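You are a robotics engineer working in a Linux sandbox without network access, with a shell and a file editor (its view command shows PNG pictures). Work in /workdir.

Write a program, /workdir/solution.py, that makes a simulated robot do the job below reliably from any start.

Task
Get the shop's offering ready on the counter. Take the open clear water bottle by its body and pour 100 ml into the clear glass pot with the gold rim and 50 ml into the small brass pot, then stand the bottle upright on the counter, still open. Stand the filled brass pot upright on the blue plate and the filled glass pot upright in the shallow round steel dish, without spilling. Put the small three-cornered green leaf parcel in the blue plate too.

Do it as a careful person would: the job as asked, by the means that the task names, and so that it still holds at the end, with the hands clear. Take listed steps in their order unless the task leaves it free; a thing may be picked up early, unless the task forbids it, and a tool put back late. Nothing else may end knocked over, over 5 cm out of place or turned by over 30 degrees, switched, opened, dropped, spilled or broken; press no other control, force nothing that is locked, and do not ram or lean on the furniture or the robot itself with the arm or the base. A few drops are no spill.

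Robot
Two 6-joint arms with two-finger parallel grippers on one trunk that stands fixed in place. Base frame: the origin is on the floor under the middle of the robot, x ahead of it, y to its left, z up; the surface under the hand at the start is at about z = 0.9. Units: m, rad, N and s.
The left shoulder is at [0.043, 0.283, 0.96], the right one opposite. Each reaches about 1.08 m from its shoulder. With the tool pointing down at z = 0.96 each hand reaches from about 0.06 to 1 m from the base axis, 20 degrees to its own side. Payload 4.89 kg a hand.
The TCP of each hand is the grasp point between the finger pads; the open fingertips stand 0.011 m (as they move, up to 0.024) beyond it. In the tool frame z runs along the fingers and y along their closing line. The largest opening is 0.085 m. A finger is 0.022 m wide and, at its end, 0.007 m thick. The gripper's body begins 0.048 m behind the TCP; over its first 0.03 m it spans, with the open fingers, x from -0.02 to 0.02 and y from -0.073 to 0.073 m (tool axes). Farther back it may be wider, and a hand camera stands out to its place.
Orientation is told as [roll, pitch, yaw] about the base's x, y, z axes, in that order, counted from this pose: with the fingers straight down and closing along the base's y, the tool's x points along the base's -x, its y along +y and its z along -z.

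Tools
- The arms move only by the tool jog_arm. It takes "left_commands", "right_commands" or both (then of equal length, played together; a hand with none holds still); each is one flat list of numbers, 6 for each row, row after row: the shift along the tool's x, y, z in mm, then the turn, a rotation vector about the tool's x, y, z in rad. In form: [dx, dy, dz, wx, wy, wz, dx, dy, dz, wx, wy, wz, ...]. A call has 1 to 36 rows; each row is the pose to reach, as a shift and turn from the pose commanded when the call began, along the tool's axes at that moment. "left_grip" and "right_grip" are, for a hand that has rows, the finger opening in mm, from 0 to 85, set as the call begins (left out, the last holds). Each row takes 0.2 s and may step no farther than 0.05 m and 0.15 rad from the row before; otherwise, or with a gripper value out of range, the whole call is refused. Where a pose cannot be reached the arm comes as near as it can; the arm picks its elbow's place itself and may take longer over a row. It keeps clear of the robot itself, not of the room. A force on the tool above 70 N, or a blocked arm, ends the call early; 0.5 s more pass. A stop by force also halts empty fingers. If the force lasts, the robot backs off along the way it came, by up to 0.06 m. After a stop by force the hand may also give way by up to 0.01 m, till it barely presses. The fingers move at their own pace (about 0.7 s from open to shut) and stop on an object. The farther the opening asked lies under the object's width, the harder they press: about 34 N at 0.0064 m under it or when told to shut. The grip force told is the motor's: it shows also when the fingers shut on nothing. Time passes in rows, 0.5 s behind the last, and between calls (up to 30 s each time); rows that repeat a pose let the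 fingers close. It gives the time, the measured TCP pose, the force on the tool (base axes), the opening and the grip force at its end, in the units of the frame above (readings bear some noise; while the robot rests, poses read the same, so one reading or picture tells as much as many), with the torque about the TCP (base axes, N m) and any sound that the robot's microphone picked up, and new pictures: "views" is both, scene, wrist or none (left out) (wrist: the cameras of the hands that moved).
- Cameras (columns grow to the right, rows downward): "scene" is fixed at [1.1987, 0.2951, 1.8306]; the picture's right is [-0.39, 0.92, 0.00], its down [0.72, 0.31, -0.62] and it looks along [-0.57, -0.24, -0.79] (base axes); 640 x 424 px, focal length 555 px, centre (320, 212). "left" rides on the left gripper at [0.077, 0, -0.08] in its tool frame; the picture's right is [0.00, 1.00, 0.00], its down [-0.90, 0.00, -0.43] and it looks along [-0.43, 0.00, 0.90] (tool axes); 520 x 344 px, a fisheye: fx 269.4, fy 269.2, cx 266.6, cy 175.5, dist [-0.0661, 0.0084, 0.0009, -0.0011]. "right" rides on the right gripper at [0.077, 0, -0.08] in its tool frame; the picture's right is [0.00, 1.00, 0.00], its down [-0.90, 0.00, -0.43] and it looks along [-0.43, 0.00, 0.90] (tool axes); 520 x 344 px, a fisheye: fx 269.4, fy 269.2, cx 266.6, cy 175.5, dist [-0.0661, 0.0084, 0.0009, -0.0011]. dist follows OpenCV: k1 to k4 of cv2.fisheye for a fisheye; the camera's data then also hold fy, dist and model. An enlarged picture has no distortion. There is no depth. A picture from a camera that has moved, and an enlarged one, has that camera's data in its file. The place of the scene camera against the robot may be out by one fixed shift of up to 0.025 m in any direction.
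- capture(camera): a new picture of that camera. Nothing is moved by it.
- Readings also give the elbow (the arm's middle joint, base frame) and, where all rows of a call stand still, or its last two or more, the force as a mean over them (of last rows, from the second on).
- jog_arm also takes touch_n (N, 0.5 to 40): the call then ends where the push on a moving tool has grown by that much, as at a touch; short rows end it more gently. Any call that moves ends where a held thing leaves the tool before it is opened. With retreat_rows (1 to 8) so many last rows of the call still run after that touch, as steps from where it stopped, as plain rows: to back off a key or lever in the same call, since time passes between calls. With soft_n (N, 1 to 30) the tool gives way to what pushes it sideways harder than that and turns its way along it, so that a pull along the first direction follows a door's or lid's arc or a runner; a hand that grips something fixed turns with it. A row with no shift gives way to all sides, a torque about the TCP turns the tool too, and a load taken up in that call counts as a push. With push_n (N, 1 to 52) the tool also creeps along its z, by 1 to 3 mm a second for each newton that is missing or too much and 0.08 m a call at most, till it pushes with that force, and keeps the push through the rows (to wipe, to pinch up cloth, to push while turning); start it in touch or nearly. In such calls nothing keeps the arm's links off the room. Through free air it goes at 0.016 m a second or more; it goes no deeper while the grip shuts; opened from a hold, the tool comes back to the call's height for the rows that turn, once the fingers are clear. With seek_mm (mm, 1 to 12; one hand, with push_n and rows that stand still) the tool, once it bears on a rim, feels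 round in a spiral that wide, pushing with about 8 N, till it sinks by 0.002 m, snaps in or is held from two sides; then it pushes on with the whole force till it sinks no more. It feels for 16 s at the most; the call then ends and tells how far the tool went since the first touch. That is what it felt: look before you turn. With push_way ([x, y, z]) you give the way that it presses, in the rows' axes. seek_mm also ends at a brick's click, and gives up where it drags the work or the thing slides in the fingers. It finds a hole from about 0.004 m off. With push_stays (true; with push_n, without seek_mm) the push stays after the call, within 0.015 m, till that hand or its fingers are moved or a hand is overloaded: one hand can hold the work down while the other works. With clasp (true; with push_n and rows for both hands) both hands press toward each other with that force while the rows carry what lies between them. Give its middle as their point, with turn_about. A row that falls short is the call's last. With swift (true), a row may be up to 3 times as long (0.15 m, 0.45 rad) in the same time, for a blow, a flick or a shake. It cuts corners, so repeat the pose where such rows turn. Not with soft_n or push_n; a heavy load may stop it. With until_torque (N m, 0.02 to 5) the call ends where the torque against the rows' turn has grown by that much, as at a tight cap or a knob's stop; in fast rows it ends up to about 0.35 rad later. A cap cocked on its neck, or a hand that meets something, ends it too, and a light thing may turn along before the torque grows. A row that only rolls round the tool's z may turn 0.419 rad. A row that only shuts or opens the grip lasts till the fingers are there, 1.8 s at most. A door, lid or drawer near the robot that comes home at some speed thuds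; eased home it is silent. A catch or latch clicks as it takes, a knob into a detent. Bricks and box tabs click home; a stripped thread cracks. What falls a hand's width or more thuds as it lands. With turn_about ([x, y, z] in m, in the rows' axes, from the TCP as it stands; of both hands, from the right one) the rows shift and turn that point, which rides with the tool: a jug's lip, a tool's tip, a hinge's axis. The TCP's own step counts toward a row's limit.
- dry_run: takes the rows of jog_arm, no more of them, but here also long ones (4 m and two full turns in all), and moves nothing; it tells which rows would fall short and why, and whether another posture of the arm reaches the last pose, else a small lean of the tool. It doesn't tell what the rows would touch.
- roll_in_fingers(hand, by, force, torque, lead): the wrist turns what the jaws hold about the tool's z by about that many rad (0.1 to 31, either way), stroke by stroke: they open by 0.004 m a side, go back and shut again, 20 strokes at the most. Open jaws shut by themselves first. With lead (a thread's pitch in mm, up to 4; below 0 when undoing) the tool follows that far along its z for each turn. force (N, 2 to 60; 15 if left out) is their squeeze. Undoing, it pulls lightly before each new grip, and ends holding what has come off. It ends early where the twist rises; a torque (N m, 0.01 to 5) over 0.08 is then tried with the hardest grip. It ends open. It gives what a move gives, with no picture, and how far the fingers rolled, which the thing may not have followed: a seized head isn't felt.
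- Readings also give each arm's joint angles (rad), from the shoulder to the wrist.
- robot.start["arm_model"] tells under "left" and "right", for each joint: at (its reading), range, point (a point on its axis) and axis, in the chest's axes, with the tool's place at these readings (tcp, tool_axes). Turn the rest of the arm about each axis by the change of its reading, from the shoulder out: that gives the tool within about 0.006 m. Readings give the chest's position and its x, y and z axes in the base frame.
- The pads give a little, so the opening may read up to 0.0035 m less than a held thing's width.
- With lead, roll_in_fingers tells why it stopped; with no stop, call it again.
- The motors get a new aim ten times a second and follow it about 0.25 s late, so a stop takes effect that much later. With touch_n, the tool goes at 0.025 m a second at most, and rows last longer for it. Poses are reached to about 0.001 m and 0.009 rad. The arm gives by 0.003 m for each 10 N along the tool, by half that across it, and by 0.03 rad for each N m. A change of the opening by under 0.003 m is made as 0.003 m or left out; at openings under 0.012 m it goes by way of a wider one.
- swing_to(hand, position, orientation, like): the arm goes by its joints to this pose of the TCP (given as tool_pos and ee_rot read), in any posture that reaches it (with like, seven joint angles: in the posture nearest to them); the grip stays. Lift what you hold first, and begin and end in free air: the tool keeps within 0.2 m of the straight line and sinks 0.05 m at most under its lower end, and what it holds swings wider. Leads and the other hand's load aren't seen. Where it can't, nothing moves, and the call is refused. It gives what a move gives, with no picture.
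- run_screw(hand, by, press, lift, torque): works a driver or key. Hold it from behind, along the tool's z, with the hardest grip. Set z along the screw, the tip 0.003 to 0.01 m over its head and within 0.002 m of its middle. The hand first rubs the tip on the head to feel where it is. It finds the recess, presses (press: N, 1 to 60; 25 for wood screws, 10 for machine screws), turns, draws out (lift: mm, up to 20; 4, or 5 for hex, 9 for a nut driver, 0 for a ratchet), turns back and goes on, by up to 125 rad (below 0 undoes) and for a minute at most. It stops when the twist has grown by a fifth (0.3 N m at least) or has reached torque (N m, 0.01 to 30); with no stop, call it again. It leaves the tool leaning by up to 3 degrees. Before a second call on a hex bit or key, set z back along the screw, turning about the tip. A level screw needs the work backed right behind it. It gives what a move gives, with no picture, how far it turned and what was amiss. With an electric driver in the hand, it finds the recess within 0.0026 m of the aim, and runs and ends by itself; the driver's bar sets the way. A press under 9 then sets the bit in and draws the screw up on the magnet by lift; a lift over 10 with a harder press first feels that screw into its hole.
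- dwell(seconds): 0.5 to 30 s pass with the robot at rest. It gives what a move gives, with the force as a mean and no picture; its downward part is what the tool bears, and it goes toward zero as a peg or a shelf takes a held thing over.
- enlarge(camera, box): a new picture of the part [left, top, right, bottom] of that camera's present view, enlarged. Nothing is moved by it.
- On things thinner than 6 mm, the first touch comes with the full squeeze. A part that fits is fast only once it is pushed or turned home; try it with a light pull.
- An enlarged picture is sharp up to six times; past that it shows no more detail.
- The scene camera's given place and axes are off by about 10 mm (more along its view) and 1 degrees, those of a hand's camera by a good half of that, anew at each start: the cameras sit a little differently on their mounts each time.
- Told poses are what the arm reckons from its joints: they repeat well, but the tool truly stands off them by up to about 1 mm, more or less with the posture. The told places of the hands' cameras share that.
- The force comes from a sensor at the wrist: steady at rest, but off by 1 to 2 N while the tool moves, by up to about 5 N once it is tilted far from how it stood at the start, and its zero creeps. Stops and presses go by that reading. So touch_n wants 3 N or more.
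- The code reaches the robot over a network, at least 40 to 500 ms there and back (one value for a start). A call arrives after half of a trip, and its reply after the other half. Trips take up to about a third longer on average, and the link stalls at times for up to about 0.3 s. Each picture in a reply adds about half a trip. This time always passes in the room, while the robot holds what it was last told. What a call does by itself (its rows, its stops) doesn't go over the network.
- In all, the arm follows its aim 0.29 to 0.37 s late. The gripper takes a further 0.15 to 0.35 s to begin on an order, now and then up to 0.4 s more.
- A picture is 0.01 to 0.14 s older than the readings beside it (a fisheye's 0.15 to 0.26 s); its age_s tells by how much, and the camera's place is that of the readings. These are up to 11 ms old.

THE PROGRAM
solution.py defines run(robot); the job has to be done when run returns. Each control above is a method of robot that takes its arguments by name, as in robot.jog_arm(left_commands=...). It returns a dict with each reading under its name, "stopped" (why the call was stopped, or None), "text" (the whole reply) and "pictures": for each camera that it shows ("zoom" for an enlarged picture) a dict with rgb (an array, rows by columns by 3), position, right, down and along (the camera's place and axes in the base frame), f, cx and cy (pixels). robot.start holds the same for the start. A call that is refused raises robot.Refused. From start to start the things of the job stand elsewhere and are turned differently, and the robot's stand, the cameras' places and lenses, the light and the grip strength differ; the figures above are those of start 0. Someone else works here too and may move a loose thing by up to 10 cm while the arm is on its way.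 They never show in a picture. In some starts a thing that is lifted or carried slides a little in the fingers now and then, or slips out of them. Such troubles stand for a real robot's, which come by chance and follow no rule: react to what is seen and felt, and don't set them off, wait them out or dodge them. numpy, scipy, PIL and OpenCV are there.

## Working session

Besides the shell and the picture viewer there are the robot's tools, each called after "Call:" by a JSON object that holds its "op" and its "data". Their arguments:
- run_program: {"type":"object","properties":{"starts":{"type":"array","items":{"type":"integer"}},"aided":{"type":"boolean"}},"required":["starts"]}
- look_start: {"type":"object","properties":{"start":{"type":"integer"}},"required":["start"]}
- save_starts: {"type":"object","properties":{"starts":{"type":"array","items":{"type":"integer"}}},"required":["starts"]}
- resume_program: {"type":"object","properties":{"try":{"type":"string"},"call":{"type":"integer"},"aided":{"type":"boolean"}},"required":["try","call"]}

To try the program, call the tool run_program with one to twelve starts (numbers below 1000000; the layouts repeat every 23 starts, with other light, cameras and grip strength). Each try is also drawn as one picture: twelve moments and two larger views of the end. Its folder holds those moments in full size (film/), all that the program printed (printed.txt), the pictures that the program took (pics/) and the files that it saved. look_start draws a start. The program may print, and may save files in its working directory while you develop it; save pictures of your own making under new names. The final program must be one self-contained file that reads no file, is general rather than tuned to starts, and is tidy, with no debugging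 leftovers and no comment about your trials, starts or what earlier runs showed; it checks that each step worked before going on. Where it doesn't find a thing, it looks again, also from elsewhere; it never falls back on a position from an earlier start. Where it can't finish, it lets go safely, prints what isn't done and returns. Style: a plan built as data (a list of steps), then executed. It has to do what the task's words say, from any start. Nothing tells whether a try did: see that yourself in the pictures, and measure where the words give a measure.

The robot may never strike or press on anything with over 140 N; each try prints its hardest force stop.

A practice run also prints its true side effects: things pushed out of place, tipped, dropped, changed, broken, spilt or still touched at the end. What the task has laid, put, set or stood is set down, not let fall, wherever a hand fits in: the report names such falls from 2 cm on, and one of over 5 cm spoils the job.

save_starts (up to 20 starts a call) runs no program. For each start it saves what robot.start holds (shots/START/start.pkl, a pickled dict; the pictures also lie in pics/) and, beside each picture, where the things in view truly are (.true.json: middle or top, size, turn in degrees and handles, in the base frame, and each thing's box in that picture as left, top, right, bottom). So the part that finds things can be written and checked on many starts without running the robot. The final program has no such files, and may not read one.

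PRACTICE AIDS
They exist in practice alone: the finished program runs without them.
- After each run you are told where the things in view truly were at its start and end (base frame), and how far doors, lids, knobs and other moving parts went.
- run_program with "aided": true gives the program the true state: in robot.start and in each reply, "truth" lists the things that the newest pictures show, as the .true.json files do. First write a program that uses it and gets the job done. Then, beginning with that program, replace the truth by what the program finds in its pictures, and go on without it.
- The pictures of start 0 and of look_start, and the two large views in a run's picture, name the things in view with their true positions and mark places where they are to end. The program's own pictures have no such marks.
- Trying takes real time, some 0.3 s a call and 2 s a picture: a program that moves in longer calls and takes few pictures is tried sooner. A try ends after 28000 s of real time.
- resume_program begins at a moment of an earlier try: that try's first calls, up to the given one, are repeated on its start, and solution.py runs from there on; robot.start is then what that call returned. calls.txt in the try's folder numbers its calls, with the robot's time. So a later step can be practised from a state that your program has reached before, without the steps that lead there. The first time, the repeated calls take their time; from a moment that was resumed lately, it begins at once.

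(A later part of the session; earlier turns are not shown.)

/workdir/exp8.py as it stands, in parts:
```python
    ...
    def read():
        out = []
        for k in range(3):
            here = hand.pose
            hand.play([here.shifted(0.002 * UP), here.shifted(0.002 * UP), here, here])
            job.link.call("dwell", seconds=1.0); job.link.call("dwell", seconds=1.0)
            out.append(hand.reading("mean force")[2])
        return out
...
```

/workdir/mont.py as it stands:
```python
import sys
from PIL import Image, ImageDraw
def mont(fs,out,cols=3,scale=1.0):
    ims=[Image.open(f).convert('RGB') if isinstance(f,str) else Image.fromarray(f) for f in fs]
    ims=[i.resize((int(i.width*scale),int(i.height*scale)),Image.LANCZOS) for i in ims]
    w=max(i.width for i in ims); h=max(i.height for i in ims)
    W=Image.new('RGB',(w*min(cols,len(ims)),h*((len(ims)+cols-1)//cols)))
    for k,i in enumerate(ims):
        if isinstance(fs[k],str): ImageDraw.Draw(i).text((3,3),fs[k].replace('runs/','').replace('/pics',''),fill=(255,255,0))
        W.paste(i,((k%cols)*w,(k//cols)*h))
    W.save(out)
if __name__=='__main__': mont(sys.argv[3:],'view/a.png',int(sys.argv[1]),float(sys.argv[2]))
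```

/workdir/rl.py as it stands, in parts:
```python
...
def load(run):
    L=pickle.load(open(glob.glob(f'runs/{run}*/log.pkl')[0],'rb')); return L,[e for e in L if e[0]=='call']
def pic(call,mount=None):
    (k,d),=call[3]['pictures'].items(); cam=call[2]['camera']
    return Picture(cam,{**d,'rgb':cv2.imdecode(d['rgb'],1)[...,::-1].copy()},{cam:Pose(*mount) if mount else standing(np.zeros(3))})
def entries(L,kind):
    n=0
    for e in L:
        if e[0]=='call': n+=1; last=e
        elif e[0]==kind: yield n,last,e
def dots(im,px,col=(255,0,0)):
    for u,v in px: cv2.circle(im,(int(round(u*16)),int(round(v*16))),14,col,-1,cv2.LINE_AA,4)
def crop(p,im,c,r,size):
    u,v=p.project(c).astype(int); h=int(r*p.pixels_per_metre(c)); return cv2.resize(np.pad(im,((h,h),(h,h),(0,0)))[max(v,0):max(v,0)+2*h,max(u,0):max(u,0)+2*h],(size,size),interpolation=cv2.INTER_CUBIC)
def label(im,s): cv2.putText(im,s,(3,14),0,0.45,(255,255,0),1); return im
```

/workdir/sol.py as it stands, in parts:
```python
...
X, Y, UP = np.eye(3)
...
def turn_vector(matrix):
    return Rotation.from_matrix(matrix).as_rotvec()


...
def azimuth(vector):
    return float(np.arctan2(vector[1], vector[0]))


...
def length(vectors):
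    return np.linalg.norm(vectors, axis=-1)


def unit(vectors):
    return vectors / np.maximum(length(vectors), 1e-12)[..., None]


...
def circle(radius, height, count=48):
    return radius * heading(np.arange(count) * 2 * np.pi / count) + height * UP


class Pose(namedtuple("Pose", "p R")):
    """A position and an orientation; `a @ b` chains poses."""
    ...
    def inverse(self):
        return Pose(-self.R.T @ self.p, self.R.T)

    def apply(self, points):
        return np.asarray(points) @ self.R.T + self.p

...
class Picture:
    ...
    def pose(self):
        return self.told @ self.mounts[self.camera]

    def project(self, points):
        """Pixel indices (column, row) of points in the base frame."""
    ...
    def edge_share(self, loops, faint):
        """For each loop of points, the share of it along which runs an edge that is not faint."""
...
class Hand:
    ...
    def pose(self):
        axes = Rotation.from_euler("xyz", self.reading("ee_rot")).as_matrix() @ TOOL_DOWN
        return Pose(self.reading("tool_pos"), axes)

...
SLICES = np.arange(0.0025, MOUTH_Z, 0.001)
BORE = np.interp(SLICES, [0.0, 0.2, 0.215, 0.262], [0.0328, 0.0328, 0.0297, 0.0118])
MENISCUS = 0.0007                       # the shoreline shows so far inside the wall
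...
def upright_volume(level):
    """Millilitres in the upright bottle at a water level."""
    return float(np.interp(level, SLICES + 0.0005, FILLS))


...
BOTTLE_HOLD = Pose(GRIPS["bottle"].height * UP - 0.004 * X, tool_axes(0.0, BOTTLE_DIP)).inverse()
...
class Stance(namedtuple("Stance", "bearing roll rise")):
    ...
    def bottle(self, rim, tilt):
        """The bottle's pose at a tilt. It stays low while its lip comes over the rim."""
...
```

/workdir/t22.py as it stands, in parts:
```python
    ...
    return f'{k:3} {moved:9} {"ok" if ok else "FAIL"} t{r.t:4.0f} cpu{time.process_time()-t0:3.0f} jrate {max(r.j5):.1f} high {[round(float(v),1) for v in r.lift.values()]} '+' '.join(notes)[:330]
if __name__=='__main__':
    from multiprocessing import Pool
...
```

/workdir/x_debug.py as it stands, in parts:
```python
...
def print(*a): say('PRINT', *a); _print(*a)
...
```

```bash
cd /workdir; cat rl.py; cat > t48.py <<'E'
from rl import *
import glob
rows=[]
for d in sorted(glob.glob('runs/0[12]*_start10*')):
    try: L=pickle.load(open(d+'/log.pkl','rb'))
    except Exception: continue
    S=[e for e in L if e[0]=='sight' and e[2]=='scene']
    C=[e for e in L if e[0]=='call' and e[1]=='capture' and 'scene' in e[3]['pictures']]
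    if not S or not C or len(S)<20: continue
    p=pic(C[0]) if not isinstance(C[0],dict) else None
    m=Pose(*S[-1][6]); P=np.array([.6,0,.93]); ray=p.told.R@((p.told@m).inverse().apply(P)); q=p.told.p+ray*(.93-p.told.p[2])/ray[2]
    rows.append((length(q-P),d[5:],((q-P)[:2]*1e3).round(),(m.p*1e3).round(),np.degrees(turn_vector(m.R)).round(1),sum(e[4] for e in S[:7])))
for r in sorted(rows,key=lambda r:-r[0])[:14]: print(round(r[0]*1e3),*r[1:])
print(len(rows),np.percentile([r[0] for r in rows],[25,50,75,90]))
E
python3 t48.py; grep -E "level|VOLUME|DOSE|STANCE|LANDED|SEIZED" runs/025_start1055/log.txt | sed 's/  */ /g' | cut -c1-70 | tr '\n' ';'
```

```text
from sol import *
import pickle, glob, sys
from mont import mont
def load(run):
    L=pickle.load(open(glob.glob(f'runs/{run}*/log.pkl')[0],'rb')); return L,[e for e in L if e[0]=='call']
def pic(call,mount=None):
    (k,d),=call[3]['pictures'].items(); cam=call[2]['camera']
    return Picture(cam,{**d,'rgb':cv2.imdecode(d['rgb'],1)[...,::-1].copy()},{cam:Pose(*mount) if mount else standing(np.zeros(3))})
def entries(L,kind):
    n=0
    for e in L:
        if e[0]=='call': n+=1; last=e
        elif e[0]==kind: yield n,last,e
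def dots(im,px,col=(255,0,0)):
    for u,v in px: cv2.circle(im,(int(round(u*16)),int(round(v*16))),14,col,-1,cv2.LINE_AA,4)
def crop(p,im,c,r,size):
    u,v=p.project(c).astype(int); h=int(r*p.pixels_per_metre(c)); return cv2.resize(np.pad(im,((h,h),(h,h),(0,0)))[max(v,0):max(v,0)+2*h,max(u,0):max(u,0)+2*h],(size,size),interpolation=cv2.INTER_CUBIC)
def label(im,s): cv2.putText(im,s,(3,14),0,0.45,(255,255,0),1); return im
69 025_start1052 [-20.  66.] [ 0. 13. 11.] [-1.2 -0.1  0.1] 0
60 019_start1022 [-60.   8.] [-4. 24. -9.] [-0.7 -0.8  0.1] 4
43 022_start1043 [-16.  40.] [-0. 12. 36.] [-1.1 -1.2 -0.2] 6
41 018_start1018 [-20.  36.] [-3. 24. 10.] [-0.4  0.2  0.3] 7
41 015_start1008 [-31. -26.] [15. -4. 15.] [-0.7  0.9 -0.3] 7
41 017_start1008 [-32. -26.] [14. -4. 15.] [-0.6  0.9 -0.4] 7
40 015_start1003 [-29. -28.] [ 4. 14. -2.] [-0.5 -0.7 -0.3] 7
35 020_start1035 [-35.  -2.] [-10.  13.   4.] [-0.6 -0.4  0.4] 7
33 018_start1011 [-8. 32.] [-7. 18. 18.] [-0.2 -0.5  0.3] 7
32 025_start1050 [-19. -26.] [ 5.  1. 11.] [-0.7  0.2 -1.1] 7
32 018_start1014 [  4. -31.] [-1. 11.  6.] [ 0.2  1.5 -1.3] 7
31 020_start1030 [ -2. -31.] [-6. 14. 17.] [-0.2  1.  -0.6] 7
31 022_start1040 [-24.  19.] [-3. 11. -0.] [-0.1 -1.2 -0.5] 7
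30 020_start1036 [ -5. -30.] [ 3.  6. 21.] [-0.3  0.9 -0.1] 7
64 [0.0121991  0.02154756 0.0265695  0.03876307]
 40.5 level left [0.146 0.6389] 486.6 #57; 40.5 level right [0.1466 0.741 ] 488.6 #58; 40.5 level scene [0.1452 0.7443] 483.9 #59; 40.5 VOLUME 487.12658675903464; 85.3 SEIZED left bottle 0.0627 29.7; 106.9 STANCE left glass pot [345. -90.] 0.0; 113.1 level right [0.1453 0.6793] 484.3 #90; 113.1 level scene [0.1469 0.743 ] 489.7 #91; 113.1 VOLUME 485.74861525122776; 123.8 DOSE 72.0 rows 28 as if 485.7; 142.0 level right [0.1258 0.6279] 418.3 #103; 142.0 level scene [0.1268 0.5919] 421.7 #104; 142.0 VOLUME 419.22349615130975; 153.0 DOSE 24.0 rows 10 as if 415.9; 167.2 level right [0.1202 0.5881] 399.5 #116; 167.2 level scene [0.1214 0.6239] 403.5 #117; 167.2 VOLUME 400.5657103038722; 178.1 DOSE 12.2 rows 5 as if 394.1; 191.4 level right [0.1173 0.6055] 389.7 #129; 191.4 level scene [0.1187 0.5741] 394.4 #130; 191.4 VOLUME 390.9646931140017; 202.4 DOSE 5.2 rows 5 as if 382.9; 215.8 level right [0.1158 0.5888] 384.5 #142; 215.8 level scene [0.1168 0.5257] 387.9 #143; 215.8 VOLUME 385.4105871200012; 232.6 STANCE left brass pot [ 0. -90.] 0.018; 239.1 level right [0.1172 0.5406] 389.3 #164; 239.1 level scene [0.1166 0.5741] 387.3 #165; 239.1 VOLUME 388.9065820322916; 250.2 DOSE 33.0 rows 13 as if 384.2; 265.1 level right [0.11 0.5094] 365.1 #177; 265.1 level scene [0.1098 0.5488] 364.4 #178; 265.1 VOLUME 364.95557899567046; 276.0 DOSE 19.7 rows 8 as if 354.8; 290.3 level right [0.1072 0.4791] 355.7 #190; 290.3 level scene [0.1018 0.411 ] 337.4 #191; 290.3 VOLUME 355.69658597416253; 305.4 DOSE 13.5 rows 6 as if 339.3; 318.9 level right [0.1068 0.5348] 354.3 #207; 318.9 level scene [0.1058 0.3106] 351.0 #208; 318.9 VOLUME 353.6002190496225; 330.0 DOSE 12.1 rows 5 as if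 330.3; 343.3 level right [0.104 0.4872] 344.9 #220; 343.3 level scene [0.1058 0.3258] 351.0 #221; 343.3 VOLUME 346.2394901079585; 354.3 DOSE 7.2 rows 5 as if 320.1; 367.7 level right [0.1022 0.4932] 338.8 #233; 367.7 level scene [0.1058 0.3163] 351.0 #234; 367.7 VOLUME 338.79733077197193; 388.7 LANDED bottle slide 1.4; 393.5 level right [0.0947 0.8277] 313.4 #251; 393.5 level scene [0.0939 0.6822] 310.7 #252; 393.5 VOLUME 312.5398893322267; 428.3 SEIZED left brass pot 0.0578 29.3; 438.9 LANDED brass pot slide 1.1; 448.0 LANDED brass pot slide -0.2; 492.5 SEIZED right glass pot 0.0623 29.7; 500.4 LANDED glass pot slide 3.7; 508.8 LANDED glass pot slide -0.0; 550.6 SEIZED left parcel 0.0376 28.1; 563.0 LANDED parcel slide 13.5;
```

```bash
cd /workdir; cat > t49.py <<'E'
from rl import *
L,C=load(sys.argv[1]); want=list(map(int,sys.argv[2:])); ims=[]
for n,call,e in entries(L,'level'):
    if n in want:
        p=pic(call,e[4]); b=Pose(*e[3]); im=p.rgb.astype(np.uint8).copy()
        dots(im,p.project(b.apply(circle(np.interp(e[2][0],SLICES,BORE-MENISCUS),e[2][0],12))))
        ims.append(label(crop(p,im,b.apply(.105*UP),.055,400),f'{n} {p.camera} {e[2][0]:.4f} q{e[2][1]:.2f}'))
mont(ims,'view/a.png',4,1)
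E
python3 t49.py 025_start1055 164 177 190 207 220 233 165 178 191 208 221 234
```

```text
(no output)
```

View /workdir/view/a.png

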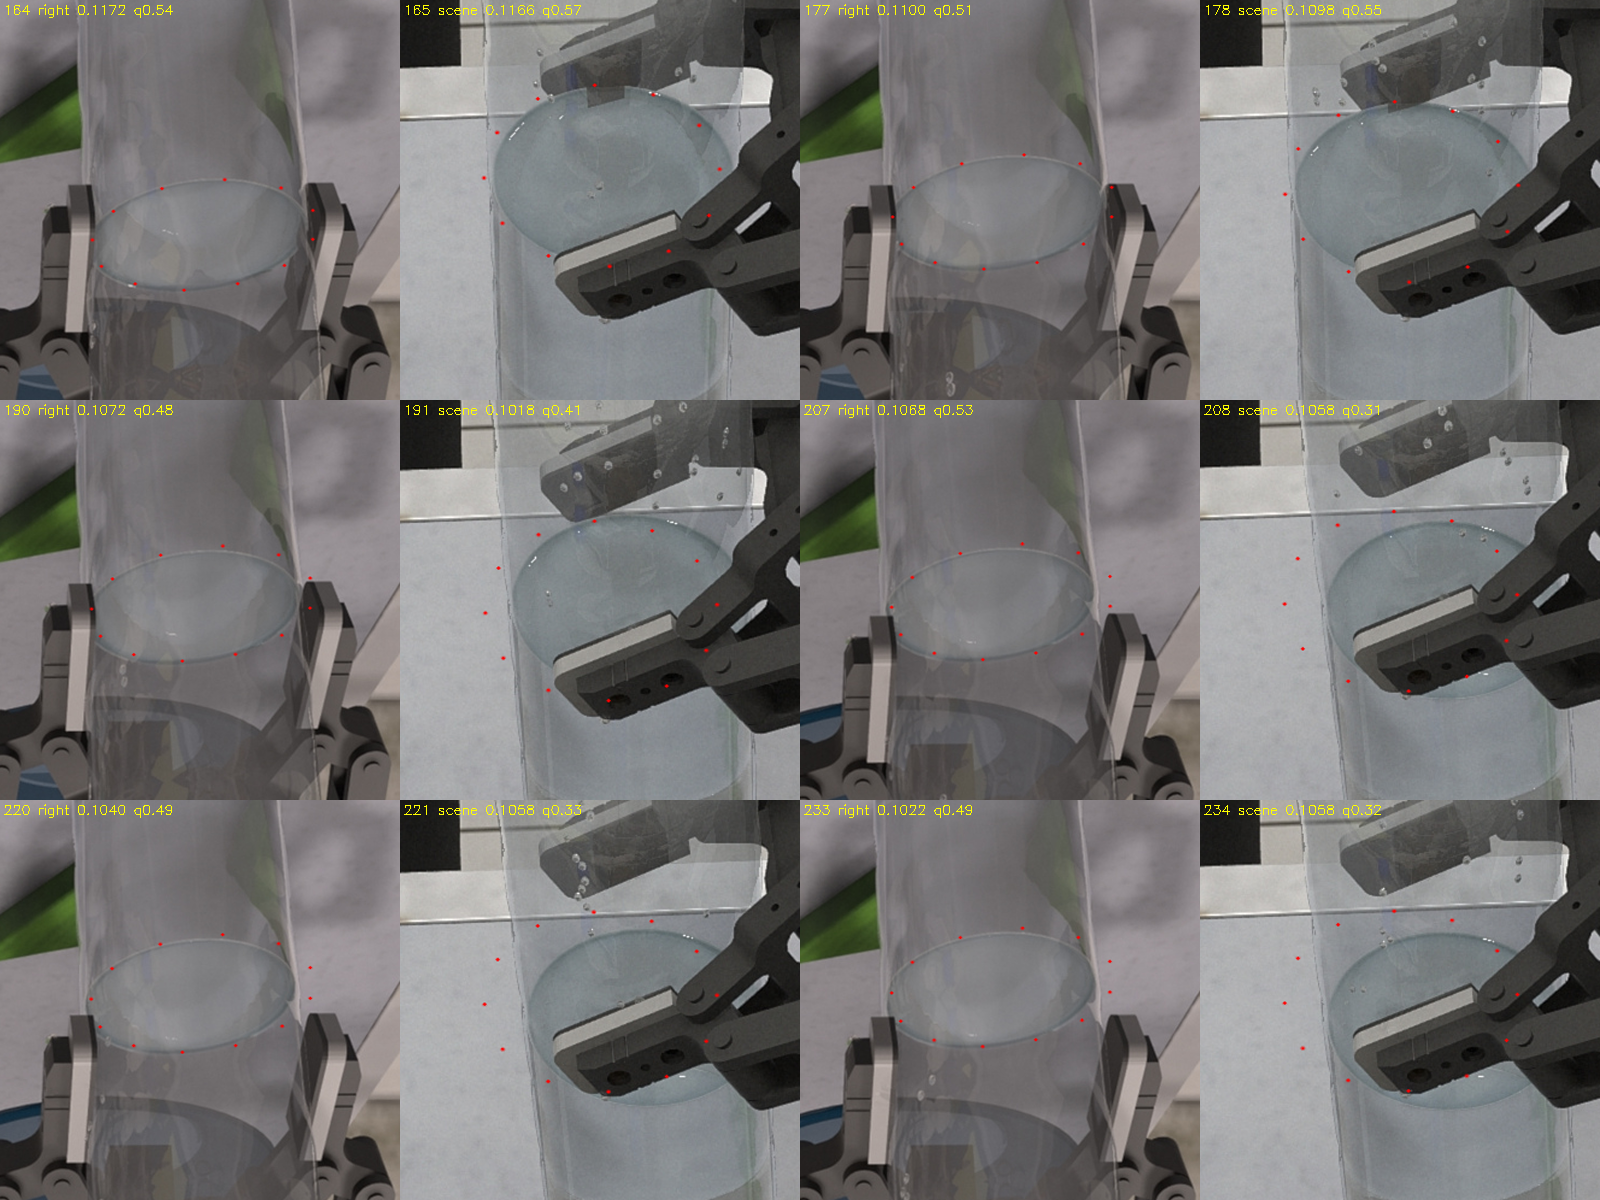

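```bash
cd /workdir; grep -E "hold turn|ring |VOLUME|DOSE|STANCE|LANDED" runs/025_start1055/log.txt | sed 's/  */ /g' | cut -c1-70 | grep -v " ring [lrs]" | head -60; echo; for d in runs/01[89]_start10* runs/02[025]_start10*; do python3 - $d <<'E'
import sys,re,numpy as np
v=[(float(m[0]),[float(x) for x in m[1].split()]) for m in re.findall(r'hold turn (\S+) ring \[([^\]]*)\]',open(sys.argv[1]+'/log.txt').read())]
if v:
    t=np.array([a for a,b in v]); z=np.array([b[2] for a,b in v])
    if np.abs(t).max()>2.5 or np.abs(z).max()>4: print(sys.argv[1],'turn',t.round(1).tolist(),'slide',z.round(0).tolist())
E
done
```

```text
 40.5 VOLUME 487.12658675903464
 106.9 STANCE left glass pot [345. -90.] 0.0
 110.2 hold turn -0.02 ring [-0.1 0. -0.1] w 0.0627 sd 0.5
 113.1 VOLUME 485.74861525122776
 120.2 hold turn -0.19 ring [-0.5 0. 1.1] w 0.0627 sd 0.5
 123.8 DOSE 72.0 rows 28 as if 485.7
 138.8 hold turn -2.77 ring [-7.3 0. -5.4] w 0.0627 sd 0.5
 142.0 VOLUME 419.22349615130975
 149.5 hold turn -3.33 ring [-8.9 0. -4.8] w 0.0627 sd 0.5
 153.0 DOSE 24.0 rows 10 as if 415.9
 164.4 hold turn -3.01 ring [-8. 0. -5.3] w 0.0627 sd 0.5
 167.2 VOLUME 400.5657103038722
 174.6 hold turn -3.2 ring [-8.5 0. -4.8] w 0.0627 sd 0.5
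 178.1 DOSE 12.2 rows 5 as if 394.1
 188.5 hold turn -3.03 ring [-8. 0. -5.7] w 0.0627 sd 0.5
 191.4 VOLUME 390.9646931140017
 198.8 hold turn -3.25 ring [-8.6 0. -4.5] w 0.0627 sd 0.5
 202.4 DOSE 5.2 rows 5 as if 382.9
 212.8 hold turn -2.93 ring [-7.7 0. -5.5] w 0.0627 sd 0.5
 215.8 VOLUME 385.4105871200012
 232.6 STANCE left brass pot [ 0. -90.] 0.018
 235.8 hold turn -6.41 ring [-16.5 0. -10.1] w 0.0627 sd 0.5
 239.1 VOLUME 388.9065820322916
 246.6 hold turn -6.69 ring [-17.3 0. -8.9] w 0.0627 sd 0.5
 250.2 DOSE 33.0 rows 13 as if 384.2
 262.2 hold turn -6.43 ring [-16.5 0. -10.5] w 0.0627 sd 0.5
 265.1 VOLUME 364.95557899567046
 272.4 hold turn -6.55 ring [-17. 0. -8.9] w 0.0627 sd 0.5
 276.0 DOSE 19.7 rows 8 as if 354.8
 287.0 hold turn -8.33 ring [-21.4 0. -10.5] w 0.0627 sd 0.5
 290.3 VOLUME 355.69658597416253
 297.8 hold turn -8.15 ring [-19.7 0. -18.8] w 0.0627 sd 0.5
 301.6 hold turn -8.16 ring [-19.8 0. -18.6] w 0.0627 sd 0.5
 305.4 DOSE 13.5 rows 6 as if 339.3
 315.9 hold turn -8.07 ring [-19.3 0. -20.8] w 0.0623 sd 0.5
 318.9 VOLUME 353.6002190496225
 326.4 hold turn -8.08 ring [-19.6 0. -18.4] w 0.0627 sd 0.5
 330.0 DOSE 12.1 rows 5 as if 330.3
 340.4 hold turn -8.13 ring [-19.5 0. -20.4] w 0.0627 sd 0.5
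 343.3 VOLUME 346.2394901079585
 350.7 hold turn -8.21 ring [-19.9 0. -18.8] w 0.0627 sd 0.5
 354.3 DOSE 7.2 rows 5 as if 320.1
 364.7 hold turn -7.87 ring [-18.8 0. -20.7] w 0.0623 sd 0.5
 367.7 VOLUME 338.79733077197193
 383.2 hold turn -7.63 ring [-18.5 0. -18.7] w 0.0623 sd 0.5
 388.7 LANDED bottle slide 1.4
 393.5 VOLUME 312.5398893322267
 438.9 LANDED brass pot slide 1.1
 448.0 LANDED brass pot slide -0.2
 500.4 LANDED glass pot slide 3.7
 508.8 LANDED glass pot slide -0.0
 563.0 LANDED parcel slide 13.5

runs/018_start1015 turn [-0.4, 0.3, -0.0, 0.5, 0.3, -0.1, 0.3, -0.0, -1.7, -1.6, -1.7, -1.6, -1.8, -0.9] slide [-3.0, 0.0, -2.0, 0.0, 0.0, -3.0, 0.0, -4.0, -4.0, -4.0, -4.0, -4.0, -4.0, -4.0]
runs/018_start1017 turn [0.0, 0.2, -0.0, 0.1, 0.0, -0.0, 0.1, -0.0, 0.1, -0.1, -1.4] slide [-1.0, 1.0, -1.0, 1.0, -1.0, -1.0, -0.0, -0.0, -0.0, -0.0, -10.0]
runs/018_start1020 turn [0.3, 0.1, 0.5, 0.3, 0.5, 0.5, -0.3, -0.6, 0.5, -0.3, 0.5, -1.6, -1.8, -0.5, -0.9] slide [-1.0, -2.0, -1.0, -3.0, -1.0, -1.0, -3.0, -3.0, -1.0, -3.0, -1.0, -9.0, -10.0, -7.0, -7.0]
runs/019_start1022 turn [0.7, 0.5, 0.7, -0.5, -0.6, -0.0, -0.6, -0.0, -0.0, -0.2, 0.1, -0.1, 0.1, 0.0, 0.1, 1.6] slide [-1.0, -1.0, -1.0, -6.0, -6.0, -6.0, -6.0, -6.0, -5.0, -6.0, -6.0, -6.0, -6.0, -6.0, -6.0, -3.0]
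runs/019_start1023 turn [-1.6, -1.5, -2.0, -1.4, -1.8, -1.5, -1.8, -5.3, -5.2, -5.4, -5.2, -5.3, -4.6] slide [-6.0, -6.0, -7.0, -6.0, -6.0, -6.0, -7.0, -8.0, -6.0, -8.0, -6.0, -8.0, -6.0]
runs/019_start1024 turn [1.2, 1.5, 1.2, 1.4, 1.3, 1.4, 1.3, -1.4, -1.5, -1.6, -4.3, -4.4, -4.2, -4.4, -7.9, -8.5] slide [-2.0, -2.0, -1.0, -2.0, -2.0, -2.0, -2.0, -8.0, -10.0, -8.0, -16.0, -16.0, -14.0, -16.0, -18.0, -15.0]
runs/020_start1027 turn [-0.3, 0.0, -0.2, -0.1, -0.3, -0.1, -0.2, -0.1, -0.2, -4.3, -4.2, -8.7, -8.5, -8.6, -8.2] slide [0.0, -1.0, 0.0, -1.0, 0.0, -1.0, 0.0, 0.0, -1.0, -5.0, -6.0, -11.0, -12.0, -10.0, -10.0]
runs/020_start1028 turn [-11.5, -20.3, 0.7, 0.6, 1.1, 1.1, 1.0, 1.2, 1.1, 1.2, 1.3, -0.7, -0.7, -0.8, -0.8, -2.2, -2.4] slide [-23.0, -27.0, -1.0, -1.0, -1.0, -2.0, -1.0, -2.0, -1.0, -2.0, -1.0, -6.0, -5.0, -6.0, -5.0, -9.0, -8.0]
runs/020_start1029 turn [-4.8, -4.2, -5.0, -7.1, -7.2, -8.4, -8.3, -10.3, -10.2, -10.2, -10.3, -10.4, -10.3, -10.4, -10.2, -9.6] slide [-8.0, -6.0, -8.0, -13.0, -13.0, -18.0, -16.0, -22.0, -21.0, -22.0, -22.0, -22.0, -22.0, -22.0, -22.0, -21.0]
runs/020_start1032 turn [-0.0, -0.3, -3.2, -3.4, -3.1, -3.4, -3.2, -3.5, -3.7, -3.5, -4.0, -3.7, -6.3, -6.4, -6.0, -7.4] slide [-1.0, -0.0, -5.0, -4.0, -5.0, -4.0, -5.0, -5.0, -4.0, -6.0, -5.0, -5.0, -10.0, -10.0, -11.0, -13.0]
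runs/020_start1035 turn [-0.5, -0.6, -0.4, -0.3, -0.3, -0.1, -0.9, -0.4, -1.2, -1.5, -1.6, -1.6, -1.6, -1.5, -1.4, -1.5, -0.9] slide [-13.0, -12.0, -13.0, -12.0, -13.0, -12.0, -15.0, -13.0, -15.0, -17.0, -15.0, -17.0, -16.0, -17.0, -16.0, -17.0, -15.0]
runs/022_start1037 turn [0.1, -0.3, -0.0, -0.3, 0.0, -0.4, -0.5, -0.4, -0.4, -2.1, -2.2, -4.4, -4.4, -7.2, -7.3] slide [-0.0, -2.0, -1.0, -1.0, -1.0, -1.0, -1.0, -1.0, -2.0, -5.0, -6.0, -12.0, -13.0, -15.0, -14.0]
runs/022_start1042 turn [0.8, 0.3, 0.8, 0.4, 0.8, 0.4, 0.8, 1.4, -0.0, -0.1, 1.4, 0.1, -0.1, 1.4, -0.0, -0.2, 1.2, -0.3] slide [-1.0, -5.0, -1.0, -5.0, -2.0, -5.0, -2.0, -2.0, -5.0, -5.0, -1.0, -5.0, -5.0, -1.0, -5.0, -5.0, -1.0, -1.0]
runs/022_start1047 turn [0.4, 0.3, 0.4, 0.3, 0.4, 0.3, -0.9, -0.9, -0.9, -5.7, -5.3, -5.5, -5.6, -5.8, -7.1, -7.3, -7.4, -5.8] slide [-16.0, -16.0, -17.0, -16.0, -16.0, -16.0, -20.0, -19.0, -20.0, -24.0, -23.0, -24.0, -24.0, -24.0, -26.0, -27.0, -28.0, -26.0]
runs/022_start1048 turn [0.8, 0.5, 0.6, 0.5, 0.6, 0.5, 0.6, 0.5, 0.6, 0.7, 1.0, 0.7, 0.9, 0.5, -0.1, -0.3, -0.1, -0.6] slide [-1.0, -4.0, -1.0, -4.0, -1.0, -4.0, -0.0, -4.0, -4.0, -1.0, -1.0, -3.0, -1.0, -3.0, -1.0, -3.0, -1.0, -1.0]
runs/025_start1050 turn [-0.1, -0.5, -0.2, -0.4, -0.1, -0.5, -1.1, -0.7, -1.0, -0.6, -1.2, -4.0, -4.3] slide [-1.0, -1.0, -1.0, -1.0, -1.0, -1.0, -2.0, -2.0, -1.0, -2.0, -1.0, -8.0, -8.0]
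runs/025_start1051 turn [-4.2, 0.1, 0.2, -4.0, -0.2, 0.1, -4.1, -0.8, -0.6, -4.5, -0.8, -0.7, -4.8, -1.9, -1.5, -1.4, -2.0, -1.5, -2.1, 0.5] slide [-6.0, 3.0, 2.0, -6.0, 2.0, 2.0, -6.0, 2.0, 2.0, -7.0, 2.0, 2.0, -7.0, -3.0, 2.0, 2.0, -2.0, 2.0, -2.0, 1.0]
runs/025_start1055 turn [-0.0, -0.2, -2.8, -3.3, -3.0, -3.2, -3.0, -3.2, -2.9, -6.4, -6.7, -6.4, -6.6, -8.3, -8.2, -8.2, -8.1, -8.1, -8.1, -8.2, -7.9, -7.6] slide [-0.0, 1.0, -5.0, -5.0, -5.0, -5.0, -6.0, -4.0, -6.0, -10.0, -9.0, -10.0, -9.0, -10.0, -19.0, -19.0, -21.0, -18.0, -20.0, -19.0, -21.0, -19.0]
```

```bash
cd /workdir
cat > t50.py <<'E'
# cache wide shoreline sightings of all logged gauge events
from rl import *
import os
def wide(picture, bottle, levels):
    shores = (np.interp(levels, SLICES, BORE - MENISCUS)[:, None, None] * circle(1, 0, 72) + bottle.apply(levels[:, None, None] * UP))
    aside = unit(np.cross(UP, bottle.p - picture.pose.p)); shifts=np.linspace(-0.018, 0.018, 73)
    return np.array([picture.edge_share(shores + s * aside, 1.5) for s in shifts]).astype(np.float16), aside, shifts
def one(d):
    cv2.setNumThreads(1)
    L=pickle.load(open(d+'/log.pkl','rb')); ev=[]; cur=[]; hold=None; n=0; dose=None
    for e in L:
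        if e[0]=='call': n+=1; last=e
        elif e[0]=='hold': hold=e[1]
        elif e[0]=='dose': dose=e[1:3]
        elif e[0]=='level':
            p=pic(last,e[4]); b=Pose(*e[3]); levels=e[2][0]+np.arange(-90,91)*.0002
            sc,aside,shifts=wide(p,b,levels)
            cur.append(dict(n=n,cam=p.camera,eye=p.pose.p,old=e[2],levels=levels,scores=sc,aside=aside,shifts=shifts)); 
        elif e[0]=='volume':
            if cur: ev.append(dict(run=d[5:],bottle=tuple(b),hold=hold if b.p[2]>.905 else None,old=e[1],cams=cur,dose=dose))
            cur=[]; dose=None
    return ev
if __name__=='__main__':
    from multiprocessing import Pool
    ds=[d for d in sorted(glob.glob('runs/019_start10*')+glob.glob('runs/02[025]_start10*')) if os.path.exists(d+'/log.pkl')]
    pickle.dump(Pool(2).map(one,ds,1),open('gauges.pkl','wb'))
E
time python3 t50.py
```

```text
real	1m37.479s
user	3m7.985s
sys	0m3.866s
```

```bash
cd /workdir; cat > t51.py <<'E'
from rl import *
from scipy.ndimage import gaussian_filter
G=pickle.load(open('gauges.pkl','rb'))
def peak(c,b):
    sc=c['scores'].astype(np.float32); sm=gaussian_filter1d(sc,4.0); i,j=np.unravel_index(sm.argmax(),sm.shape)
    # lateral: smooth a little
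    q=sc[:,max(j-3,0):j+4].max()
    return b.apply(c['levels'][j]*UP)+c['shifts'][i]*c['aside'],q,c['shifts'][i]
def fit(ev,sx=1.0,minq=.3):
    b=Pose(*ev['bottle']); A=[];y=[];info=[]
    for c in ev['cams']:
        P,q,s=peak(c,b); info.append((c['cam'],q,s))
        if q<minq: continue
        ray=unit(P-c['eye']); M=np.eye(3)-np.outer(ray,ray)
        A.append(M@b.R[:,[0,2]]/.001); y.append(M@(P-b.p)/.001)
    if not A: return None
    A=np.r_[np.concatenate(A),[[1/sx,0]]]; y=np.r_[np.concatenate(y),0]
    x=np.linalg.lstsq(A,y,rcond=None)[0]; cov=np.linalg.inv(A.T@A)
    return x,np.sqrt(np.diag(cov)),length(A@x-y),info
if __name__=='__main__':
  for evs in G:
    run=evs[0]['run']
    if sys.argv[1:] and not any(a in run for a in sys.argv[1:]): continue
    print('==',run)
    for ev in evs:
        b=Pose(*ev['bottle']); r=fit(ev,1.0 if ev['hold'] else .0005)
        if r is None: continue
        x,sd,res,info=r; h=''
        if ev['hold']:
            d=BOTTLE_HOLD.inverse()@Pose(*ev['hold']); h=(1e3*(d.apply([0,0,.267])-[0,0,.267]))[[0,2]].round(0)
        views=' '.join(f"{c[0][0]} q{c[1]:.2f} s{c[2]*1e3:+.1f} az{np.degrees(azimuth(b.R.T@(e['eye']-b.p))):.0f} dip{np.degrees(np.arcsin(unit(e['eye']-b.apply(x[1]*UP))[2])):.0f}" for c,e in zip(info,ev['cams']))
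        print(f"{ev['dose'][1] if ev['dose'] else 0:3.0f} old {ev['old'] or 0:.1f} new {upright_volume(x[1]):.1f} x {x[0]*1e3:+.1f} sdL {sd[1]*1e3:.1f} res {res:.1f} ring {h} | {views}")
E
python3 t51.py 1055 1047 1029 1039
```

```text
== 020_start1029
  0 old 617.5 new 617.8 x +0.1 sdL 0.7 res 1.1 ring  | r q0.74 s+0.0 az-95 dip29 l q0.57 s+1.0 az95 dip27 s q0.79 s+0.0 az53 dip45
  0 old 620.8 new 619.9 x -0.6 sdL 1.1 res 2.0 ring [-12.  -8.] | l q0.67 s+2.0 az-7 dip21 s q0.66 s+0.0 az-38 dip36
 72 old 555.6 new 554.1 x -0.9 sdL 1.1 res 0.4 ring [-13.  -8.] | l q0.70 s+0.5 az-7 dip22 s q0.66 s+0.5 az-38 dip36
 25 old 537.5 new 530.5 x -4.4 sdL 1.1 res 1.0 ring [-20. -18.] | l q0.68 s+1.5 az-7 dip23 s q0.67 s+2.5 az-38 dip37
 14 old 521.8 new 515.0 x -4.2 sdL 1.1 res 0.5 ring [-25. -21.] | l q0.65 s+1.0 az-7 dip23 s q0.71 s+2.5 az-38 dip37
  0 old 518.8 new 513.5 x -4.4 sdL 0.9 res 0.5 ring [-24. -21.] | l q0.77 s+2.0 az-23 dip22 s q0.79 s+4.0 az-71 dip48
 33 old 491.6 new 486.2 x -4.4 sdL 1.0 res 0.4 ring [-25. -22.] | l q0.65 s+2.0 az-23 dip23 s q0.76 s+4.0 az-71 dip48
 18 old 473.7 new 468.1 x -4.4 sdL 1.0 res 0.4 ring [-25. -22.] | l q0.62 s+2.0 az-23 dip24 s q0.63 s+4.0 az-71 dip48
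  5 old 467.0 new 460.6 x -4.8 sdL 1.0 res 0.2 ring [-24. -22.] | l q0.61 s+2.0 az-23 dip24 s q0.58 s+4.5 az-71 dip48
  0 old 461.0 new 461.7 x -0.3 sdL 0.9 res 1.2 ring  | l q0.70 s-1.0 az127 dip33 s q0.70 s-0.5 az53 dip48
== 022_start1039
  0 old 439.7 new 439.9 x -0.1 sdL 0.8 res 0.7 ring  | r q0.67 s+0.5 az-94 dip35 l q0.64 s+0.0 az94 dip30 s q0.67 s+0.5 az-106 dip58
  0 old 438.2 new 440.4 x +1.4 sdL 1.0 res 1.5 ring [ 2. -0.] | l q0.63 s-1.0 az9 dip25 s q0.65 s+0.5 az-167 dip66
 72 old 375.5 new 377.7 x +1.5 sdL 1.0 res 0.8 ring [ 2. -0.] | l q0.60 s-0.5 az9 dip27 s q0.66 s+0.0 az-167 dip66
 26 old 352.1 new 355.1 x +2.0 sdL 1.0 res 0.6 ring [ 2. -0.] | l q0.57 s+0.0 az9 dip28 s q0.54 s+0.0 az-167 dip66
 12 old 340.4 new 343.4 x +1.9 sdL 1.0 res 1.5 ring [ 2. -0.] | l q0.59 s+0.0 az8 dip28 s q0.53 s+1.0 az-167 dip66
  0 old 340.0 new 342.5 x +3.1 sdL 0.9 res 1.3 ring [ 3. -0.] | l q0.58 s+0.0 az-21 dip26 s q0.45 s+2.5 az143 dip53
 33 old 310.1 new 312.3 x +2.8 sdL 0.9 res 1.1 ring [ 3. -0.] | l q0.58 s+0.0 az-21 dip27 s q0.45 s+2.0 az143 dip53
 16 old 288.6 new 293.6 x +2.7 sdL 0.9 res 1.5 ring [ 3. -0.] | l q0.55 s+0.5 az-21 dip27 s q0.43 s+2.0 az142 dip53
  0 old 294.2 new 295.4 x -0.0 sdL 1.1 res 1.1 ring  | l q0.79 s+0.0 az123 dip37 s q0.66 s+0.0 az-104 dip58
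== 022_start1047
  0 old 553.5 new 553.2 x -0.1 sdL 0.7 res 0.5 ring  | r q0.70 s+0.0 az-81 dip33 l q0.54 s-0.5 az83 dip27 s q0.67 s+0.0 az-49 dip32
  0 old 550.1 new 549.1 x -2.0 sdL 0.8 res 0.9 ring [  1. -16.] | r q0.66 s-0.5 az39 dip21 s q0.61 s-2.5 az96 dip30
 72 old 494.7 new 493.8 x -2.0 sdL 0.8 res 0.8 ring [  1. -17.] | r q0.61 s-1.5 az39 dip22 s q0.76 s-2.0 az96 dip31
 30 old 468.2 new 467.2 x -2.0 sdL 0.8 res 0.7 ring [  1. -16.] | r q0.59 s-1.5 az39 dip23 s q0.75 s-2.0 az95 dip31
 14 old 454.5 new 454.0 x -1.1 sdL 0.8 res 1.6 ring [ -2. -20.] | r q0.57 s-2.0 az39 dip24 s q0.57 s-0.5 az96 dip31
  4 old 446.7 new 447.3 x -1.2 sdL 0.8 res 1.5 ring [ -2. -20.] | r q0.57 s-2.0 az39 dip24 s q0.49 s-0.5 az95 dip31
  0 old 449.3 new 445.0 x -3.8 sdL 0.9 res 1.7 ring [-13. -24.] | r q0.54 s-3.0 az23 dip24 s q0.54 s-2.5 az57 dip26
 33 old 415.1 new 410.9 x -3.6 sdL 0.9 res 1.2 ring [-13. -24.] | r q0.57 s-2.5 az23 dip25 s q0.53 s-2.5 az58 dip26
 13 old 402.3 new 398.2 x -3.1 sdL 0.9 res 0.4 ring [-13. -24.] | r q0.53 s-1.5 az23 dip26 s q0.56 s-2.5 az58 dip26
  3 old 401.3 new 394.9 x -5.3 sdL 0.9 res 1.1 ring [-17. -28.] | r q0.57 s-3.0 az23 dip26 s q0.62 s-4.0 az58 dip26
  0 old 393.8 new 393.5 x -0.1 sdL 0.9 res 1.0 ring  | s q0.57 s+0.0 az-54 dip40 r q0.46 s+1.0 az-143 dip40
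== 025_start1055
  0 old 487.1 new 486.9 x +0.1 sdL 0.7 res 1.0 ring  | l q0.63 s+0.5 az80 dip35 r q0.73 s+0.0 az-84 dip28 s q0.74 s-0.5 az-1 dip48
  0 old 485.7 new 486.3 x -0.1 sdL 0.9 res 1.3 ring [-0. -0.] | r q0.68 s-1.0 az37 dip23 s q0.74 s+0.0 az118 dip44
 72 old 419.2 new 419.5 x -0.8 sdL 0.9 res 1.4 ring [-7. -5.] | r q0.62 s-1.5 az37 dip24 s q0.59 s-0.5 az119 dip45
 24 old 400.6 new 400.9 x -0.8 sdL 0.9 res 1.5 ring [-8. -5.] | r q0.59 s-1.5 az37 dip25 s q0.62 s-0.5 az119 dip45
 12 old 391.0 new 391.4 x -0.5 sdL 0.9 res 1.2 ring [-8. -6.] | r q0.60 s-1.0 az37 dip25 s q0.57 s-0.5 az119 dip45
  5 old 385.4 new 385.7 x -0.7 sdL 0.9 res 1.9 ring [-8. -5.] | r q0.59 s-2.0 az37 dip25 s q0.52 s+0.0 az119 dip45
  0 old 388.9 new 384.8 x -3.0 sdL 1.0 res 0.5 ring [-16. -10.] | r q0.53 s-1.0 az12 dip28 s q0.57 s-3.0 az85 dip50
 33 old 365.0 new 361.6 x -2.5 sdL 1.0 res 2.1 ring [-16. -11.] | r q0.51 s+1.5 az12 dip29 s q0.55 s-3.0 az85 dip50
 20 old 355.7 new 342.1 x -8.5 sdL 1.0 res 3.5 ring [-21. -10.] | r q0.47 s-5.0 az12 dip30 s q0.52 s-8.0 az85 dip51
 14 old 353.6 new 333.3 x -12.0 sdL 1.0 res 3.4 ring [-19. -21.] | r q0.53 s-5.5 az12 dip30 s q0.59 s-11.5 az85 dip51
 12 old 346.2 new 323.2 x -12.4 sdL 1.0 res 2.7 ring [-19. -20.] | r q0.49 s-5.0 az12 dip30 s q0.60 s-12.0 az86 dip51
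  7 old 338.8 new 316.2 x -12.5 sdL 1.0 res 3.3 ring [-19. -21.] | r q0.49 s-5.5 az12 dip31 s q0.59 s-12.0 az86 dip51
  0 old 312.5 new 312.6 x +0.0 sdL 1.0 res 0.3 ring  | r q0.82 s+0.0 az-114 dip39 s q0.67 s+0.0 az3 dip49
```

```bash
cd /workdir; cat > t52.py <<'E'
from t51 import *
E=[];bad=0;tot=0; XS=[]
for evs in G:
    run=evs[0]['run']; rows=[]
    for ev in evs:
        r=fit(ev,1.0 if ev['hold'] else .0005)
        if r is None: print(run,'none'); continue
        x,sd,res,info=r; rows.append((ev,upright_volume(x[1]),sd[1],res,info,x[0]))
    held=[r for r in rows if r[0]['hold']]
    w=[r for r in held if r[2]>.0014]; tot+=len(held); bad+=len(w)
    if w or any(r[3]>3 for r in rows):
        b=lambda r:Pose(*r[0]['bottle'])
        print(run,len(w),'of',len(held),[(round(r[2]*1e3,1),round(r[3],1),[f"{c[0][0]}{c[1]:.2f}@{np.degrees(azimuth(b(r).R.T@(e['eye']-b(r).p))):.0f}" for c,e in zip(r[4],r[0]['cams'])]) for r in (w+[r for r in rows if r[3]>3])[:2]])
    for r in held:
        d=BOTTLE_HOLD.inverse()@Pose(*r[0]['hold']); h=(1e3*(d.apply([0,0,.267])-[0,0,.267]))
        if r[2]<.0014: XS.append((h[0],h[2],r[5]*1e3))
    if not rows[-1][0]['hold'] and held[-1][0]['old'] and rows[-1][0]['old']: E.append((held[-1][0]['old']-rows[-1][0]['old'],held[-1][1]-rows[-1][1],(held[0][0]['old'] or np.nan)-rows[0][0]['old'],held[0][1]-rows[0][1]))
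E=np.array(E); print(bad,tot,'last held - standing old/new, first held - standing old/new: mean',np.nanmean(E,0).round(1),'sd',np.nanstd(E,0).round(1),'max',np.nanmax(np.abs(E),0).round(1))
XS=np.array(XS); m=length(XS[:,:2])
for a,b in((0,3),(3,6),(6,12),(12,20),(20,50)): s=(m>=a)&(m<b); print(a,b,s.sum(),XS[s].mean(0).round(1),XS[s,2].std().round(1))
E
python3 t52.py
```

```text
020_start1025 0 of 7 [(np.float64(1.0), np.float64(3.1), ['l0.66@-10', 's0.75@-64'])]
020_start1032 3 of 8 [(np.float64(1.4), np.float64(1.6), ['r0.58@12', 's0.51@24']), (np.float64(1.5), np.float64(1.6), ['r0.57@12', 's0.52@23'])]
020_start1035 4 of 9 [(np.float64(1.5), np.float64(1.5), ['l0.59@8', 's0.60@-30']), (np.float64(1.5), np.float64(0.8), ['l0.63@8', 's0.54@-30'])]
022_start1037 0 of 8 [(np.float64(0.9), np.float64(3.1), ['l0.50@-23', 's0.43@-142'])]
022_start1046 4 of 8 [(np.float64(1.8), np.float64(0.5), ['l0.72@5', 's0.71@-18']), (np.float64(1.9), np.float64(0.5), ['l0.67@5', 's0.72@-18'])]
022_start1048 0 of 9 [(np.float64(0.9), np.float64(10.0), ['l0.47@-66', 's0.33@-165'])]
025_start1049 0 of 7 [(np.float64(0.7), np.float64(20.7), ['r0.67@-94', 'l0.51@93', 's0.69@33'])]Traceback (most recent call last):
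  File "/workdir/t52.py", line 17, in <module>
    if not rows[-1][0]['hold'] and held[-1][0]['old'] and rows[-1][0]['old']: E.append((held[-1][0]['old']-rows[-1][0]['old'],held[-1][1]-rows[-1][1],(held[0][0]['old'] or np.nan)-rows[0][0]['old'],held[0][1]-rows[0][1]))
                                                                                                                                                      ~~~~~~~~~~~~~~~~~~~~~~~~~~~~~^~~~~~~~~~~~~~~~~~
TypeError: unsupported operand type(s) for -: 'float' and 'NoneType'
```

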